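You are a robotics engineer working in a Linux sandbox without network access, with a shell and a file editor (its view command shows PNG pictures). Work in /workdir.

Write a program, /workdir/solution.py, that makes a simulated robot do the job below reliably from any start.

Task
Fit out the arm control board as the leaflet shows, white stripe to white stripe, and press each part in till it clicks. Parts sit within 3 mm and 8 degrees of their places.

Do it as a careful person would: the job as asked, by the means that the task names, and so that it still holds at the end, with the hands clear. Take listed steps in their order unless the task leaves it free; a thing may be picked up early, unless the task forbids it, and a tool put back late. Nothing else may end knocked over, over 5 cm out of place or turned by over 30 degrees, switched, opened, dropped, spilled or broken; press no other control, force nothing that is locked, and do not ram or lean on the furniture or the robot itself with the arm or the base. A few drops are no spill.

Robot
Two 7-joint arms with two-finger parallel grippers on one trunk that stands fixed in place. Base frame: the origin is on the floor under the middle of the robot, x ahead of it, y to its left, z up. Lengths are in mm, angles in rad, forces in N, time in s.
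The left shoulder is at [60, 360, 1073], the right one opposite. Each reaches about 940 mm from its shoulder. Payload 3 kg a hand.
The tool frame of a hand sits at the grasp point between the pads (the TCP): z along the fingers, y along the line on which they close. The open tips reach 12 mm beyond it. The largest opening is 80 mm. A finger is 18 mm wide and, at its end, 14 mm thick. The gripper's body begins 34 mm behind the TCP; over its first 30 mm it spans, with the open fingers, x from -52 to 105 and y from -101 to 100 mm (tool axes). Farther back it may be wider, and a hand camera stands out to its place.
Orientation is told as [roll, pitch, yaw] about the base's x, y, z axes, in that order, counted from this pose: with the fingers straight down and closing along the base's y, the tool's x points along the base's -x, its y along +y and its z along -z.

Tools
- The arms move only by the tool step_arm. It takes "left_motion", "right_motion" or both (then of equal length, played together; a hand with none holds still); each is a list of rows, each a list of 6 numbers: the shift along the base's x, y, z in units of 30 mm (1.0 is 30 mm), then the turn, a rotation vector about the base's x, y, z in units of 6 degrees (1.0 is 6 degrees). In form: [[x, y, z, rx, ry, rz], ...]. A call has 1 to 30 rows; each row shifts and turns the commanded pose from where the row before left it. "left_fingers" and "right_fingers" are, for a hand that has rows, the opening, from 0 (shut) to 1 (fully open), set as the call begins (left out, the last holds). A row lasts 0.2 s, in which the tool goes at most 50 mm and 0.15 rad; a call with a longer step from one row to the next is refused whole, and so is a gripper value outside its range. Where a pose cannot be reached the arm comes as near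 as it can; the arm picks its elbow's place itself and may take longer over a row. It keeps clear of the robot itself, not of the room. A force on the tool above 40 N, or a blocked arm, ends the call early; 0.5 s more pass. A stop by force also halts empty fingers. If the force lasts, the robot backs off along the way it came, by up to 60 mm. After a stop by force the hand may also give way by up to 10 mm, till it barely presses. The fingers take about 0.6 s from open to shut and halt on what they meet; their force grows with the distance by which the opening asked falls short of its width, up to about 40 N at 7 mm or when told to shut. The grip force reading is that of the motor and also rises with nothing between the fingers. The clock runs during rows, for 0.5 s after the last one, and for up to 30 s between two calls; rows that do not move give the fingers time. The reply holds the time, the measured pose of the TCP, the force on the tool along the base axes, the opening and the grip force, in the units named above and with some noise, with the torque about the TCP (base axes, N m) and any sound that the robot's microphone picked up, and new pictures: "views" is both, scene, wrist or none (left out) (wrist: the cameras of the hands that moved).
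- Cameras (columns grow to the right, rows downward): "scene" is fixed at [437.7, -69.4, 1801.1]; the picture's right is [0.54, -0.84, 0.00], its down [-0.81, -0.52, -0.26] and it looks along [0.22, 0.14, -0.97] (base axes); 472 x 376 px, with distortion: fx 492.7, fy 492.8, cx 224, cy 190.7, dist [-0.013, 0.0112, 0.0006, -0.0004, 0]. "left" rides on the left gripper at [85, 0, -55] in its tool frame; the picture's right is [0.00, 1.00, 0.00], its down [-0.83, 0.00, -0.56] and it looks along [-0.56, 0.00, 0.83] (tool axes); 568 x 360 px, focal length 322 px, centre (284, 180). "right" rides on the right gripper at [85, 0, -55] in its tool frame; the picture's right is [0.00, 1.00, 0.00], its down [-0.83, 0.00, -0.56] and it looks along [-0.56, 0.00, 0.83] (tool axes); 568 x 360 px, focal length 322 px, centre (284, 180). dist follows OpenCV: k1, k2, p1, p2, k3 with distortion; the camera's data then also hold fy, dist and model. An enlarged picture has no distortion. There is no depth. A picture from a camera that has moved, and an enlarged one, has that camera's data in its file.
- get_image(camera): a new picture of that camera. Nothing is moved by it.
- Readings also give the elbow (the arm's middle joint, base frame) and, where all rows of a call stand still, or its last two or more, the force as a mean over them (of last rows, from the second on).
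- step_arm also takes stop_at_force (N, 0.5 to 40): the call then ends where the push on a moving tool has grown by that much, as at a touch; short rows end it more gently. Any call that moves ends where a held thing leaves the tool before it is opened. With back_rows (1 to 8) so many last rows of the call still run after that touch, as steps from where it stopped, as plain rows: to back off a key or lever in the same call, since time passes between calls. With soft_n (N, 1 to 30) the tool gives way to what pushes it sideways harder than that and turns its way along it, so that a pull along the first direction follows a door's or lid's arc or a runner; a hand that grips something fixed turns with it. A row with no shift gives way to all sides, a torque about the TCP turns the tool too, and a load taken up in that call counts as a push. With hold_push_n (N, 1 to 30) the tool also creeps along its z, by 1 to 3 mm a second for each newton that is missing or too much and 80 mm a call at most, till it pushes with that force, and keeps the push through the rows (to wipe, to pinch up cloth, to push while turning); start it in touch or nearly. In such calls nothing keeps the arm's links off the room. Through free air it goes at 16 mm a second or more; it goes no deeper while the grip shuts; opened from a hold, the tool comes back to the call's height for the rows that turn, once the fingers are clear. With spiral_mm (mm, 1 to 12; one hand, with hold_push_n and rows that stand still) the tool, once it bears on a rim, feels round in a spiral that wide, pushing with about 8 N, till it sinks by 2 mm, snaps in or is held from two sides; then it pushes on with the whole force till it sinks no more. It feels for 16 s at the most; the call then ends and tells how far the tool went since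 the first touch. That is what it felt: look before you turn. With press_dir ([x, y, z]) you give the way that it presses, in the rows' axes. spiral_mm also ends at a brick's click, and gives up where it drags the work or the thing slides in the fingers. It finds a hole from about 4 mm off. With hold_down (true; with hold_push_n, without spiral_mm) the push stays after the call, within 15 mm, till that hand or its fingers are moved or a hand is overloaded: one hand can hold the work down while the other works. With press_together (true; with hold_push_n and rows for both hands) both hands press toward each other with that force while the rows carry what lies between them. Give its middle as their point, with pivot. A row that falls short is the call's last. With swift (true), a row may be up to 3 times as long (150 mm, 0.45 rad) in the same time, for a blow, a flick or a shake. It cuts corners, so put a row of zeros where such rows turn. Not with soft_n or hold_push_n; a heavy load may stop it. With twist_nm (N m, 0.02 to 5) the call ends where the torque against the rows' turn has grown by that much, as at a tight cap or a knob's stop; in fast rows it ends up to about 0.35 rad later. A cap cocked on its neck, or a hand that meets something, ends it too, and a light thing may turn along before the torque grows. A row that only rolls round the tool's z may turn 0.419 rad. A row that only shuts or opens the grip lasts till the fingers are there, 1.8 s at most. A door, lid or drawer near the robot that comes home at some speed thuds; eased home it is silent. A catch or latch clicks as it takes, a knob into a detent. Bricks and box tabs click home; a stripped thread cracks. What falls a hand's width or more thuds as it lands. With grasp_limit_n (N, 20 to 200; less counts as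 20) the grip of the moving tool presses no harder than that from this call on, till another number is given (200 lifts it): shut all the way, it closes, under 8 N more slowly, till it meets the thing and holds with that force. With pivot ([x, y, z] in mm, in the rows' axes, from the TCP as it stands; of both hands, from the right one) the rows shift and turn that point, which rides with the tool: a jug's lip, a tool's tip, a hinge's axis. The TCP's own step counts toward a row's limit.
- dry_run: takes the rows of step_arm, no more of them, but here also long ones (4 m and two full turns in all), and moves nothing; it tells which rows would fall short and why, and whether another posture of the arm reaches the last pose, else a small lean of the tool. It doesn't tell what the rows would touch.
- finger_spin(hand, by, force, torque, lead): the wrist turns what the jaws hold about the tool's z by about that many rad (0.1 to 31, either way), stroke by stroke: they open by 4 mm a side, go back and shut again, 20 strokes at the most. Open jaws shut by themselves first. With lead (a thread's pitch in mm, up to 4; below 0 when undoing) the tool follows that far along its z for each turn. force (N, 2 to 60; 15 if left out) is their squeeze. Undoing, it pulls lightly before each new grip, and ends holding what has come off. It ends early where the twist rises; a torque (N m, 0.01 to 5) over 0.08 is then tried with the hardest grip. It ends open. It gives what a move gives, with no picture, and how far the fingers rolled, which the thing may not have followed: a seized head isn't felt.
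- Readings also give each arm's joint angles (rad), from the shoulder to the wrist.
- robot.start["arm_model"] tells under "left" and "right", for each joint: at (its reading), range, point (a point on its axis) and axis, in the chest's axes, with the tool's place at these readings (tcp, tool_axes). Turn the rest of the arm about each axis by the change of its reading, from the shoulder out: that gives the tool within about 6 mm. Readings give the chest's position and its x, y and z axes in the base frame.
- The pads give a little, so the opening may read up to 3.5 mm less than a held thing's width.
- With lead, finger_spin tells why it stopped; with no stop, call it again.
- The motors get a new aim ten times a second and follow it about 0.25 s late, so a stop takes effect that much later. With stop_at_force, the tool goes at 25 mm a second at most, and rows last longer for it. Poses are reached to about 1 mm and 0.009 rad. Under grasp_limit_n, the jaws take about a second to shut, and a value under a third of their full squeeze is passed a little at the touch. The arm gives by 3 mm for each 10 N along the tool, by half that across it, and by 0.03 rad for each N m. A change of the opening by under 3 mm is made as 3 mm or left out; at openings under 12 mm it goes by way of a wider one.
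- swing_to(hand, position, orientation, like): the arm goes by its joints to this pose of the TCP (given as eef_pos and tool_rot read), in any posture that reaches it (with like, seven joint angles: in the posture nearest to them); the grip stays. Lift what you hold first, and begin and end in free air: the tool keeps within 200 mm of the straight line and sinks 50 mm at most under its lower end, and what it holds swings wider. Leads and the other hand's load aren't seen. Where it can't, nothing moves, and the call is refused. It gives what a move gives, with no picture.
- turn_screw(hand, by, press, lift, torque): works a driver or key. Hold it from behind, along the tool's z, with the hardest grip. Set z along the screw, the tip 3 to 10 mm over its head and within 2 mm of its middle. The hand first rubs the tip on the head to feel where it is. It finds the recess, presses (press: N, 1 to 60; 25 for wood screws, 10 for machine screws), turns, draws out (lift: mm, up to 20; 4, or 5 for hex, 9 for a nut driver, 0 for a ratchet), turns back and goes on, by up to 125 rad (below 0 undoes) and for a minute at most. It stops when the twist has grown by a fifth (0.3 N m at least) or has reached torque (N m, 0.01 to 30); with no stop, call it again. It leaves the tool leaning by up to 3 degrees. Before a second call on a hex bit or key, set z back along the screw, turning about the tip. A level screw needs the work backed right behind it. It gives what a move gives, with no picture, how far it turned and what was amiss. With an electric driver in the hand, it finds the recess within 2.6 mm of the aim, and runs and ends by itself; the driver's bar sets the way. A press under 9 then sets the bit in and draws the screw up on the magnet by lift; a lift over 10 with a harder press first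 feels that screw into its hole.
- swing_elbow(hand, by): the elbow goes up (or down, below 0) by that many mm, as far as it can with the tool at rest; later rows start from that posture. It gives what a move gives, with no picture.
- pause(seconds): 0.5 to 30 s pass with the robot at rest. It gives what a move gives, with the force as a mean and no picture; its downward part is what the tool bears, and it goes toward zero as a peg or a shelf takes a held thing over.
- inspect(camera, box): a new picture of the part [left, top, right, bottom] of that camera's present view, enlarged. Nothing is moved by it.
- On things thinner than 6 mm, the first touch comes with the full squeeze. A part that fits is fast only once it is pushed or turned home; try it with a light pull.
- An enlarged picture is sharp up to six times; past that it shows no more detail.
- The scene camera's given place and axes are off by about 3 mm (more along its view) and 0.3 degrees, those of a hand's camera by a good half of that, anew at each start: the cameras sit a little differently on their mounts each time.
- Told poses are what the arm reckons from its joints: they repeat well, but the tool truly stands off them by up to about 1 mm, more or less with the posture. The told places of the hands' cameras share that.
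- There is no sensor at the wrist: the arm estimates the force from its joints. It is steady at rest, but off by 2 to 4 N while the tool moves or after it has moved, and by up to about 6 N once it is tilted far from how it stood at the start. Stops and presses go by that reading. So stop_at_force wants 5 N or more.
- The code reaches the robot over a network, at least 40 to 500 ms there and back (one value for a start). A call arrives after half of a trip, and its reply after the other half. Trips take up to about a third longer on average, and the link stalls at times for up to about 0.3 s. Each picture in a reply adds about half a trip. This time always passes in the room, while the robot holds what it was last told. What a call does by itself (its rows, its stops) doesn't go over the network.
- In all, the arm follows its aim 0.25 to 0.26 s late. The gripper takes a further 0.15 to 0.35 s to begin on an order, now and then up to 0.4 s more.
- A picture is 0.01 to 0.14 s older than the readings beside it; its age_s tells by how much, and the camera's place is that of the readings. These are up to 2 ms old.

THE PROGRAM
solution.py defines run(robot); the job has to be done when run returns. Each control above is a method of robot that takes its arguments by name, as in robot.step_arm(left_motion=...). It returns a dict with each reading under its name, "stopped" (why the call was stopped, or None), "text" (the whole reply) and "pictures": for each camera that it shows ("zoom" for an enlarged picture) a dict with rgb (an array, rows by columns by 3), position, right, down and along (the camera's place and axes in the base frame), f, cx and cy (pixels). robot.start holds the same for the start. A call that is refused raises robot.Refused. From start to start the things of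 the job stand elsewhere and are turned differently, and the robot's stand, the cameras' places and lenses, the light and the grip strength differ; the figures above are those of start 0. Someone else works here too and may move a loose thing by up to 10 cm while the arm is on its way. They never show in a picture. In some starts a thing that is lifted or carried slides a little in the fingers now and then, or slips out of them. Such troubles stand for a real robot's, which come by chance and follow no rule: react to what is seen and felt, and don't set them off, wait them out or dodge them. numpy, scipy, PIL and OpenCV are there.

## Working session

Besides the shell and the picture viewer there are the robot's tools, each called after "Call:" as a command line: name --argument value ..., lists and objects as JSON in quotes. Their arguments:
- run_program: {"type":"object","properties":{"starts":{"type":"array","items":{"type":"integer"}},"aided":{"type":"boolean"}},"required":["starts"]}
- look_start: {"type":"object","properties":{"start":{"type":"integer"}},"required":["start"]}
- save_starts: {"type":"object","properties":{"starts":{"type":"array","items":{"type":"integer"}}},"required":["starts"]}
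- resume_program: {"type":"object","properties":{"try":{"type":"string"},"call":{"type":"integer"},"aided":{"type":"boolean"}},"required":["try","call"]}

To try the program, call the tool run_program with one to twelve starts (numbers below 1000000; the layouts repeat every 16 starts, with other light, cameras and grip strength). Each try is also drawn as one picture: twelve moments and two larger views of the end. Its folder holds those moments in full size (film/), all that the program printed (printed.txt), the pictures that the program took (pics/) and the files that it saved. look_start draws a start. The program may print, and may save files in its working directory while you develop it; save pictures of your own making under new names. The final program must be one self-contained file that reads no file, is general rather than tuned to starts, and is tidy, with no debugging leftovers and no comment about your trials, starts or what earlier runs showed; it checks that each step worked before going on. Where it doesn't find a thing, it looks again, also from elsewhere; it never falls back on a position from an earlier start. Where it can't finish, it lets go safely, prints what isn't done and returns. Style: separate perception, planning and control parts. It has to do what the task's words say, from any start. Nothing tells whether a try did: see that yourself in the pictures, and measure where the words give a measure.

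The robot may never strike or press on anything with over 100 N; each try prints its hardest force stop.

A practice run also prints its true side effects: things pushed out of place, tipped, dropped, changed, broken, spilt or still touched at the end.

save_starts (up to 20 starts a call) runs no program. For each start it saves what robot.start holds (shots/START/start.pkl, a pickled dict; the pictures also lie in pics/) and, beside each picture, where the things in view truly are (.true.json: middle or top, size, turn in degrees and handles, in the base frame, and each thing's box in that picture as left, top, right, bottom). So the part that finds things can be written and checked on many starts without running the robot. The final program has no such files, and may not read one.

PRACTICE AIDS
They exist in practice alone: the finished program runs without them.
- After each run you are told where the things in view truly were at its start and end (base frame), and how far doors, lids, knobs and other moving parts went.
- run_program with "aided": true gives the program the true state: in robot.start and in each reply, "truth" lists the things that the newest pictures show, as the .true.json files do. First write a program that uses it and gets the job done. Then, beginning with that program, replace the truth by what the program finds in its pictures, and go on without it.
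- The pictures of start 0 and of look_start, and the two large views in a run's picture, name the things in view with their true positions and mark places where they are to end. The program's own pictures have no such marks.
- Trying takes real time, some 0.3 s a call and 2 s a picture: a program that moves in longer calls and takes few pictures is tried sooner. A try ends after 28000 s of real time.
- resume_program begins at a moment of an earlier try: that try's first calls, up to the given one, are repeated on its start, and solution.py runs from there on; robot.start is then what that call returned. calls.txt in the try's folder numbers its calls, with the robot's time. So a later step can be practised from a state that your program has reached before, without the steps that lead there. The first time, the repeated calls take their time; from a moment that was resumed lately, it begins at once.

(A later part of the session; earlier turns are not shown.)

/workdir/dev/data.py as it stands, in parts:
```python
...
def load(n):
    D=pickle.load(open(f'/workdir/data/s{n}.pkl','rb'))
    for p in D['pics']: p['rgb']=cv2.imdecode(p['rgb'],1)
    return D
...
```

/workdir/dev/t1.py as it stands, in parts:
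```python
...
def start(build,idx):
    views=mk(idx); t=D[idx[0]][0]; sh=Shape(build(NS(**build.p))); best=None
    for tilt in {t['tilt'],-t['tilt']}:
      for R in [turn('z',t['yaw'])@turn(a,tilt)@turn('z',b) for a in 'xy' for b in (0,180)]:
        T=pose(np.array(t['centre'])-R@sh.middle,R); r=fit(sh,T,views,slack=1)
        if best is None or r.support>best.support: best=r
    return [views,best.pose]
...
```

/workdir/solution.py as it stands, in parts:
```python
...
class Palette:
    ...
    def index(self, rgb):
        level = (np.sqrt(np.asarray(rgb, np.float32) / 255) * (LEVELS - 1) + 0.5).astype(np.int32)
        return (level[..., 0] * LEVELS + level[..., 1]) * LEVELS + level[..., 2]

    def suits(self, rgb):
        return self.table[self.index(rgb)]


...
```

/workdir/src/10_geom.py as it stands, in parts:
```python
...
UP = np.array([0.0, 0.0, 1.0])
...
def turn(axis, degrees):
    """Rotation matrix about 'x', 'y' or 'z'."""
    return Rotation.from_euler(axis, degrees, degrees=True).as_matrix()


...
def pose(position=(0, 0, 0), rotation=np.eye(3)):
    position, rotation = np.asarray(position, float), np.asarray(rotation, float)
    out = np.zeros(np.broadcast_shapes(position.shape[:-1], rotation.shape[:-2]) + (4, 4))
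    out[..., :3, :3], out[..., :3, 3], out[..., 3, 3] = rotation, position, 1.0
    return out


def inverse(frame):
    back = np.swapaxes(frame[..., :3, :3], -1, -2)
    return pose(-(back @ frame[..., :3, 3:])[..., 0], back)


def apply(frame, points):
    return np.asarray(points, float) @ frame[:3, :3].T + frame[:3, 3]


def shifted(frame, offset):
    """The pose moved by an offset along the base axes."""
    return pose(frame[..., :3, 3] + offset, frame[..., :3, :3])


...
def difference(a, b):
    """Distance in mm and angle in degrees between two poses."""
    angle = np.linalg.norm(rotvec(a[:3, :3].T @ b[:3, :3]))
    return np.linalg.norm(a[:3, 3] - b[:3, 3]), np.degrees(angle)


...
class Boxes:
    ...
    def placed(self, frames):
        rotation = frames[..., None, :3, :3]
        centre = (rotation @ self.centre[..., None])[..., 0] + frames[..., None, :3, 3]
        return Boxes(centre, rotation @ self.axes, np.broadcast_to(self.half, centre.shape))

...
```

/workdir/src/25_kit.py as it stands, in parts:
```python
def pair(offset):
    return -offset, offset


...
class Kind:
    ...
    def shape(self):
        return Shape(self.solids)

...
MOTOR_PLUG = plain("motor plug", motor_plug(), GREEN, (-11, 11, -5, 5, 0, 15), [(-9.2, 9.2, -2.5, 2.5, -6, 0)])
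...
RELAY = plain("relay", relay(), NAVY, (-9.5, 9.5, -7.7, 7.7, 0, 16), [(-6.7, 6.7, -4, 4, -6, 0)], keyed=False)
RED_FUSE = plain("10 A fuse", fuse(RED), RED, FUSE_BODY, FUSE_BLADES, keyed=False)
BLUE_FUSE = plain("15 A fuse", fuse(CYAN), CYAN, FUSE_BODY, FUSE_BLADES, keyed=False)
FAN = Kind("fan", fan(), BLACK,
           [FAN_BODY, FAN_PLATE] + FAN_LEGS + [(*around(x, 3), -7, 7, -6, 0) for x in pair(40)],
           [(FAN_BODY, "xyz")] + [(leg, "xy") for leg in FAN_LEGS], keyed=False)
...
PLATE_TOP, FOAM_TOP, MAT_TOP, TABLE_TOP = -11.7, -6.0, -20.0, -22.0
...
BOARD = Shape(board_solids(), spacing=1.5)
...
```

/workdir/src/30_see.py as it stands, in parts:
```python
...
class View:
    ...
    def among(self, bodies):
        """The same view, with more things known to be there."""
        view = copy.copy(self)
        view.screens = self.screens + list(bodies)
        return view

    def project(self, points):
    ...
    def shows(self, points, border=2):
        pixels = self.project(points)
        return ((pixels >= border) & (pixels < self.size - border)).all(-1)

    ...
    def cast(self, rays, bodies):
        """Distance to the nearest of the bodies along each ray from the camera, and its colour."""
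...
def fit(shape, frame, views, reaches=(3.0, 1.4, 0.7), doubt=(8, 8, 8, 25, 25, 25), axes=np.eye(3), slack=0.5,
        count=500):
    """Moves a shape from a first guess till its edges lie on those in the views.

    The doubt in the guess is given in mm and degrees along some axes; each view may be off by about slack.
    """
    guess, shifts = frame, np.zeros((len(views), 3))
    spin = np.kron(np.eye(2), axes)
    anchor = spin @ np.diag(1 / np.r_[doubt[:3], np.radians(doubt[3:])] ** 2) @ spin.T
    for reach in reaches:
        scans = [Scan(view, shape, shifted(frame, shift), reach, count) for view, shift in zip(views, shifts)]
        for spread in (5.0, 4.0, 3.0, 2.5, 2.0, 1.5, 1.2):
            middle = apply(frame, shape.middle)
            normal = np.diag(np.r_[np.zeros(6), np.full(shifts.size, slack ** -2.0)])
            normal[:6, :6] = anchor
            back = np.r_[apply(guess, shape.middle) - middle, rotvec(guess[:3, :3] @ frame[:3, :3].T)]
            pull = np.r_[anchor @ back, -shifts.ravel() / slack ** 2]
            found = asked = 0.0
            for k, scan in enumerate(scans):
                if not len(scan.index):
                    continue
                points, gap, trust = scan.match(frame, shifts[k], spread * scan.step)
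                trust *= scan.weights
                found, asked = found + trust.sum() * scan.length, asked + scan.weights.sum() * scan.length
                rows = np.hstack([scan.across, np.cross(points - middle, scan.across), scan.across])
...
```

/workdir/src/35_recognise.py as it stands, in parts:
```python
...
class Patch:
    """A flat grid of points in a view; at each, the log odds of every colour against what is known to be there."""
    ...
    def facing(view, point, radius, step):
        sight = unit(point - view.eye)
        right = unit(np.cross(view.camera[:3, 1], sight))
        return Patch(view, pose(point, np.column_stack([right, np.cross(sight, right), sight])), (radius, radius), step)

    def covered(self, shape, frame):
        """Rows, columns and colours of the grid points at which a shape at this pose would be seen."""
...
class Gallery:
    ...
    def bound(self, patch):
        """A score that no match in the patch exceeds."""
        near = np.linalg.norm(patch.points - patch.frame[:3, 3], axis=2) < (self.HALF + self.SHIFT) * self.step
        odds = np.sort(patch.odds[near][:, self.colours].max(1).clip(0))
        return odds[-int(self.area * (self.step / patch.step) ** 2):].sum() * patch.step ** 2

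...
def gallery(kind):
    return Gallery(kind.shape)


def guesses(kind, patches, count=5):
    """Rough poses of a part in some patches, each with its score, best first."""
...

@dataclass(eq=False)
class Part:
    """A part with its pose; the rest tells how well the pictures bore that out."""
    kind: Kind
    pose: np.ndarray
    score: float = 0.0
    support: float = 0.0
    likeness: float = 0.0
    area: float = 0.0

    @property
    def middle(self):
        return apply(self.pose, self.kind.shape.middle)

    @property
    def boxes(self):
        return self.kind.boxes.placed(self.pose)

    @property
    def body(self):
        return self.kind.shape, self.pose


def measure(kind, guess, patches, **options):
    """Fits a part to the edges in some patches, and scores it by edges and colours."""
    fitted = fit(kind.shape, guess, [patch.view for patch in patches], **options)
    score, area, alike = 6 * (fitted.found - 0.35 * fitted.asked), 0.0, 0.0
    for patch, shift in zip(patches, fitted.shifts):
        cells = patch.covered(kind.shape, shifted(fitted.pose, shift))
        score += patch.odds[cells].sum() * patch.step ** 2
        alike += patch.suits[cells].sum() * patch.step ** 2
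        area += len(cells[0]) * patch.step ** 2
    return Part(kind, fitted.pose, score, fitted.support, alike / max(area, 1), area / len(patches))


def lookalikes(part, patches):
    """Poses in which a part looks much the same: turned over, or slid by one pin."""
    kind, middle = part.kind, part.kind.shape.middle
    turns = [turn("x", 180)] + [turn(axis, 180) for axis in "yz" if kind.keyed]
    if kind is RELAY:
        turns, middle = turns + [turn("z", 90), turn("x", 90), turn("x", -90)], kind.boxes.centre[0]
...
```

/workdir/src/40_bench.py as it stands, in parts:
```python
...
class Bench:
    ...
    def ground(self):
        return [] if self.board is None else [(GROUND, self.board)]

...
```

View /workdir/start0/pics/000_scene.png

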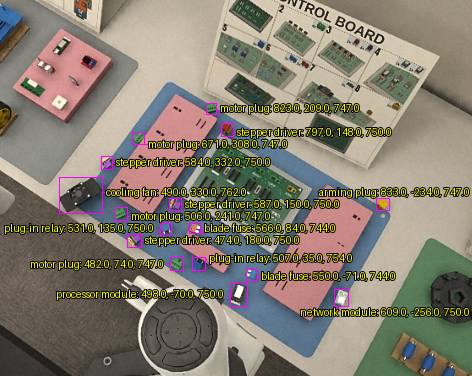

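```bash
cd /workdir; cp -r src tmp/src_backup1; python - <<'EOF'
import re
def sub(path, old, new, count=1):
    s=open(path).read(); assert old in s, (path, old); open(path,'w').write(s.replace(old,new,count))
# fit: slack for each view
sub('src/30_see.py','''    guess, shifts = frame, np.zeros((len(views), 3))
''','''    guess, shifts = frame, np.zeros((len(views), 3))
    firmness = np.repeat(np.broadcast_to(slack, len(views)) ** -2.0, 3)
''')
sub('src/30_see.py','np.full(shifts.size, slack ** -2.0)','firmness')
sub('src/30_see.py','-shifts.ravel() / slack ** 2','-shifts.ravel() * firmness')
sub('src/30_see.py','''        view.screens = self.screens + list(bodies)
        return view
''','''        view.screens, view.blurred = self.screens + list(bodies), {}
        return view
''')
s=open('src/35_recognise.py').read()
a=s.index('@dataclass(eq=False)\nclass Part'); 
s=s[:a]+'''@dataclass(eq=False)
class Part:
    """A part with its pose; the rest tells how well the views bore that out, and how near another reading came."""
    kind: Kind
    pose: np.ndarray
    score: float = 0.0
    support: float = 0.0
    likeness: float = 0.0
    rival: float = 0.0
    views: tuple = ()

    @property
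    def middle(self):
        return apply(self.pose, self.kind.shape.middle)

    @property
    def boxes(self):
        return self.kind.boxes.placed(self.pose)

    @property
    def body(self):
        return self.kind.shape, self.pose

    @property
    def plausible(self):
        return self.support > 0.38 and self.likeness > 0.45 and self.score > 100 * len(self.views)

    @property
    def certain(self):
        return self.plausible and self.support > 0.5 and self.rival < 0.93

    def moved(self, frame):
        return replace(self, pose=frame @ self.pose)

    def agrees(self, other, distance=2.0, angle=15.0):
        """Whether another reading gives the same kind and about the same pose."""
        poses = other.pose @ pose(rotation=turn("z", [0] if self.kind.keyed else [0, 180]))
        return (self.kind is other.kind and np.linalg.norm(self.middle - other.middle) < distance
                and min(difference(self.pose, frame)[1] for frame in poses) < angle)


def patches_of(kind, views, point):
    return [Patch.facing(view, point, *((90, 1.2) if kind is FAN else (44, 0.55))) for view in views]


def sinking(shape, frame, ground):
    """How deep a shape at this pose would reach into the ground."""
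    corners = apply(frame, shape.corners)
    lowest = corners[corners[:, 2].argmin()]
    depths = [body.cast(apply(inverse(place), lowest + 40 * UP), -place[2:3, :3])[0][0] for body, place in ground]
    return max(40 - min(depths, default=40), 0)


def measure(kind, guess, patches, **options):
    """Fits a part to the edges in some patches, and scores it by edges and colours."""
    views = tuple(patch.view for patch in patches)
    fitted = fit(kind.shape, guess, views, **options)
    score, area, alike = 6 * (fitted.found - 0.35 * fitted.asked), 0.0, 0.0
    for patch, shift in zip(patches, fitted.shifts):
        cells = patch.covered(kind.shape, shifted(fitted.pose, shift))
        score += patch.odds[cells].sum() * patch.step ** 2
        alike += patch.suits[cells].sum() * patch.step ** 2
        area += len(cells[0]) * patch.step ** 2
    score -= 0.05 * abs(score) * max(sinking(kind.shape, fitted.pose, views[0].ground) - 1, 0)
    return Part(kind, fitted.pose, score, fitted.support, alike / max(area, 1), views=views)


def lookalikes(part, patches):
    """Poses in which a part looks much the same: turned over, or slid by one pin."""
    kind, middle = part.kind, part.kind.shape.middle
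    turns = [turn("x", 180)] + [turn(axis, 180) for axis in "yz" if kind.keyed]
    if kind is RELAY:
        turns, middle = turns + [turn("z", 90), turn("x", 90), turn("x", -90)], kind.boxes.centre[0]
    elif kind in (MOTOR_PLUG, RED_FUSE, BLUE_FUSE):
        turns += [turn("y", 90), turn("y", -90)]
    poses = [part.pose @ pose(middle - rotation @ middle, rotation) for rotation in turns]
    if GOLD in kind.shape.colours:
        slides = [2.54 * part.pose[:3, 1]] + [3.4 * patch.frame[:3, 2] for patch in patches[:2] if patches[1:]]
        poses += [shifted(part.pose, way) for slide in slides for way in pair(slide)]
    return poses


def best_of(parts):
    return max(parts, key=lambda part: part.score, default=None)


def contest(parts, patches, **options):
    """The best of some readings and of their lookalikes; patches gives the patches for a kind."""
    for _ in range(3):
        best = best_of(parts)
        shown = patches(best.kind)
        parts = parts + [measure(best.kind, guess, shown, **options) for guess in [best.pose] + lookalikes(best, shown)]
        if best_of(parts).score < 1.03 * best.score:
            break
    best = best_of(parts)
    rivals = [part.score for part in parts if not best.agrees(part, 4.0)]
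    return replace(best, rival=max(rivals, default=0) / max(best.score, 1))


def recognise(views, point, kinds, **options):
    """The part of one of these kinds that best explains the views around a point; None if none does."""
    sized = cache(lambda large: patches_of(FAN if large else None, views, point))

    def patches(kind):
        return sized(kind is FAN)

    bounds = {kind: sum(gallery(kind).bound(patch) for patch in patches(kind)) for kind in kinds}
    rough = []
    for kind in sorted(kinds, key=bounds.get, reverse=True):
        if bounds[kind] > max([100] + [0.9 * score for score, _, _ in rough]):
            rough += [(score, kind, guess) for score, guess in guesses(kind, patches(kind))]
    rough = sorted(rough, key=lambda entry: -entry[0])[:8]
    parts = [measure(kind, guess, patches(kind), reaches=(8, 3.5, 1.5, 0.8) if kind is FAN else (3, 1.5, 0.8), **options)
             for score, kind, guess in rough if score > max(0.6 * rough[0][0], 50)]
    return contest(parts, patches, **options) if parts else None


def is_gone(part, view):
    """Whether a view shows the bare bench where a part should lie."""
    if not view.shows(part.middle, 20):
        return False
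    patch = Patch.facing(view, part.middle, part.kind.shape.radius + 2, 1.0)
    odds = patch.odds[patch.covered(*part.body)]
    return len(odds) > 50 and odds.mean() < -0.7


def strange_spots(view, board, middle, half_size):
    """Points on the bench, with their strengths, where a view shows something that is not known to be there."""
    patch = Patch(view, board @ pose((*middle, MAT_TOP + 11)), half_size, 1.2)
    local = apply(inverse(board), patch.points)
    on_bench = (local[..., 0] > -258) & (local[..., 0] < 175) & (np.abs(local[..., 1]) < 378)
    strange = (patch.odds[..., BLACK:HOLLOW].max(2) > 1.7) & on_bench
    strange = cv2.morphologyEx(strange.astype(np.uint8), cv2.MORPH_OPEN, np.ones((3, 3)))
    strength = cv2.GaussianBlur(strange.astype(np.float32), (0, 0), 5)
    peaks = (strength >= cv2.dilate(strength, np.ones((13, 13)))) & (strength > 0.1)
    rays, plane = patch.rays[peaks], np.linalg.norm(patch.points[peaks] - view.eye, axis=1)
    depths = np.clip(patch.depth[peaks] + 9 / rays[:, 2], plane - 30, plane + 3)
    return list(zip(strength[peaks], view.eye + rays * depths[:, None]))


def registered(view, board):
    """The view with its camera shifted so that the board is seen where it is known to be."""
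    others = copy.copy(view)
    others.screens = [body for body in view.screens if body[0] is not BOARD]
    fitted = fit(BOARD, board, [others], reaches=(2.5, 1.2, 0.7), doubt=(0.01,) * 6, slack=0.8, count=900)
    return shifted(view.camera, -fitted.shifts[0]) if fitted.support > 0.3 else view.camera
'''
open('src/35_recognise.py','w').write(s)
EOF
cat dev/t7.py dev/all7.sh dev/bad.py; python - <<'EOF'
import pickle
s=pickle.load(open('/workdir/shots/0/start.pkl','rb')); print(s.keys()); print(s['text'][:600])
EOF
head -c 1500 runs/013_start1/calls.txt; cat shots/0/pics/*scene.true.json | head -c 1500
```

```text
from data import *
t0=time.time()
for k in KINDS: gallery(k)
print('gallery',time.time()-t0)
for n in map(int,sys.argv[1:]):
    D=scene(n); ims=[]; rng=np.random.default_rng(n); out=[]
    for g in D['G']:
        t=g['t']; c=np.array(t['centre']); t0=time.time()
        p=recognise(g['near'],np.r_[c[:2]+rng.normal(0,2.5,2),752],KINDS)
        if p is None: print(n,t['name'],'NONE'); continue
        rest=[q.score for q in recognise.parts if q.kind is not p.kind or difference(q.pose,p.pose)[1]>20 and (p.kind.keyed or difference(q.pose@pose(rotation=turn('z',180)),p.pose)[1]>20)]
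        print(n,len(out),t['name'][:12].ljust(12),p.kind.name[:14].ljust(14),p.middle-c,f'sc {p.score:.0f} next {max(rest+[0]):.0f} sup {p.support:.2f} like {p.likeness:.2f} tilt {np.degrees(np.arccos(p.pose[2,2])):.0f}/{t["tilt"]} t {time.time()-t0:.1f}')
        out.append((p.kind.name,p.pose))
        for v in g['near']:
            im=overlay(v,p.kind.shape,p.pose,1); u,w=v.project(p.middle).astype(int); r=int(p.kind.shape.radius*1.25/v.grain(p.middle))
            ims.append(cv2.resize(cv2.getRectSubPix(im,(2*r,2*r),(int(u),int(w))),(210,210),interpolation=cv2.INTER_AREA))
    sheet(ims,8,f'../tmp/r{n}.png'); pickle.dump(out,open(f'../data/poses{n}.pkl','wb'))
export OPENBLAS_NUM_THREADS=1
python t7.py 0 1 2 3 4 5 6 7 > ../tmp/o1.txt & python t7.py 8 9 10 11 12 13 14 15 > ../tmp/o2.txt; wait
cat ../tmp/o1.txt ../tmp/o2.txt | python bad.py
cat ../tmp/o1.txt ../tmp/o2.txt | awk '{for(i=1;i<=NF;i++){if($i=="sc")s=$(i+1);if($i=="next")n=$(i+1)} if(n>0.94*s)print "close",$0}'
import re,sys,numpy as np
n=b=0;E=[]
for l in sys.stdin:
    m=re.search(r'\[(.*)\] sc (\S+) next (\S+).*tilt (\d+)/(\d+)',l)
    if not m:
        if 'NONE' in l: print(l.strip())
        continue
    e=np.array(m[1].split(),float); n+=1
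    if np.abs(e).max()>2.6 or abs(int(m[4])-int(m[5]))>6: print(l.strip()); b+=1
    else: E.append(e)
print(n,b,np.mean(E,0),np.std(E,0))
dict_keys(['stopped', 'text', 'time_s', 'left_eef_pos', 'left_tool_rot', 'left_contact_force', 'left_torque', 'left_gripper_width', 'left_gripper_force', 'left_joint angles', 'left_elbow', 'right_eef_pos', 'right_tool_rot', 'right_contact_force', 'right_torque', 'right_gripper_width', 'right_gripper_force', 'right_joint angles', 'right_elbow', 'chest position', 'chest axes', 'pictures', 'arm_model'])
time_s: 0.0
left_eef_pos: [401.5, 401.9, 1011.9]
left_tool_rot: [0.0, 0.0, 0.0]
left_contact_force: [0.0, 0.0, 0.0]
left_torque: [0.0, 0.0, 0.0]
left_gripper_width: 79.9
left_gripper_force: 0.1
left_joint angles: [-0.168, -0.569, 0.047, 2.784, 0.031, 0.927, -0.147]
left_elbow: [-39.1, 339.0, 1384.0]
right_eef_pos: [408.0, -42.1, 1068.0]
right_tool_rot: [0.0, 0.0, 0.0]
right_contact_force: [0.0, 0.0, 0.0]
right_torque: [0.0, 0.0, 0.0]
right_gripper_width: 79.9
right_gripper_force: 0.1
right_joint angles: [0.637, -0.223, 0.098, 2.328, 0.024, 1.035, 0.719]
right_elbow: [62.9, -347.9, 1398.9]
ches
1 2.0 s step_arm
2 4.3 s step_arm
3 4.7 s get_image
4 7.1 s step_arm
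5 7.5 s get_image
6 8.1 s inspect
7 8.6 s inspect
8 9.2 s inspect
9 9.8 s inspect
10 10.3 s inspect
11 10.9 s inspect
12 11.5 s inspect
13 12.0 s inspect
14 12.6 s inspect
15 13.2 s inspect
16 13.7 s inspect
17 14.3 s inspect
18 16.6 s step_arm
19 17.1 s inspect
20 17.7 s inspect
21 20.6 s step_arm
22 21.0 s inspect
23 23.8 s step_arm
24 26.2 s step_arm
25 26.6 s inspect
26 29.0 s step_arm
27 29.4 s inspect
28 31.7 s step_arm
29 32.1 s inspect
30 34.5 s step_arm
31 34.8 s inspect
32 37.4 s step_arm
33 37.8 s inspect
34 41.4 s step_arm
35 41.7 s inspect
36 43.9 s step_arm
37 44.3 s inspect
38 46.8 s step_arm
39 47.2 s inspect
40 50.5 s step_arm
41 50.9 s inspect
42 53.8 s step_arm
43 54.2 s inspect
44 57.0 s step_arm
45 57.3 s inspect
46 60.2 s step_arm
47 60.6 s inspect
48 63.4 s step_arm
49 63.7 s get_image
50 67.0 s step_arm
51 67.4 s get_image
52 71.6 s step_arm
53 75.3 s step_arm
54 75.7 s get_image
55 76.3 s inspect
56 76.9 s inspect
57 77.4 s inspect
58 78.0 s inspect
59 78.6 s inspect
60 79.2 s inspect
61 79.7 s inspect
62 80.3 s inspect
63 80.8 s inspect
64 81.4 s inspect
65 82.0 s inspect
66 82.6 s inspect
67 83.1 s inspect
68 83.7 s inspect
69 84.2 s inspect
70 84.8 s inspect
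71 87.1 s step_arm
72 87.5 s inspect
73 88.1 s inspect
74 91.2 s step_arm
75 91.5 s inspect
76 94.4 s step_arm
77 96.8 s step_arm
78 97.1 s inspect
79 100.3 s step_arm
80 100.7 s inspect
81 103.2 s step_arm
82 103.6 s inspect
{"time_s": 0.0, "things": [{"name": "stepper driver", "centre": [587.0, 150.0, 750.0], "size": [16.0, 23.0, 22.0], "yaw": -78.0, "tilt": 97, "foot_top_z": [741.0, 759.0], "box": [169, 198, 181, 210]}, {"name": "motor plug", "centre": [506.0, 241.0, 747.0], "size": [22.0, 10.0, 21.0], "yaw": -32.0, "tilt": 90, "foot_top_z": [742.0, 752.0], "box": [115, 207, 127, 220]}, {"name": "stepper driver", "centre": [474.0, 180.0, 750.0], "size": [16.0, 23.0, 22.0], "yaw": -15.0, "tilt": 97, "foot_top_z": [741.0, 759.0], "box": [127, 234, 141, 247]}, {"name": "motor plug", "centre": [823.0, 209.0, 747.0], "size": [22.0, 10.0, 21.0], "yaw": -44.0, "tilt": 90, "foot_top_z": [742.0, 752.0], "box": [206, 103, 216, 114]}, {"name": "stepper driver", "centre": [797.0, 148.0, 750.0], "size": [16.0, 23.0, 22.0], "yaw": 91.0, "tilt": 97, "foot_top_z": [741.0, 759.0], "box": [221, 123, 233, 136]}, {"name": "motor plug", "centre": [671.0, 308.0, 747.0], "size": [22.0, 10.0, 21.0], "yaw": -6.0, "tilt": 90, "foot_top_z": [742.0, 752.0], "box": [132, 132, 144, 144]}, {"name": "stepper driver", "centre": [584.0, 332.0, 750.0], "size": [16.0, 23.0, 22.0], "yaw": -111.0, "tilt": 97, "foot_top_z": [741.0, 759.0], "box": [101, 156, 112, 169]}, {"name": "motor plug", "centre": [482.0, 74.0, 747.0], "size": [22.0, 10.0, 21.0], "yaw": -88.0, "tilt": 90, "foot_top_z": [742.0, 752.0], "box": [170, 257, 183, 270]}, {"name": "arming plug", "centre": [833.0, -234.0, 747.0], "size": [20.0, 10.0, 31.0], "yaw": -102.0
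```

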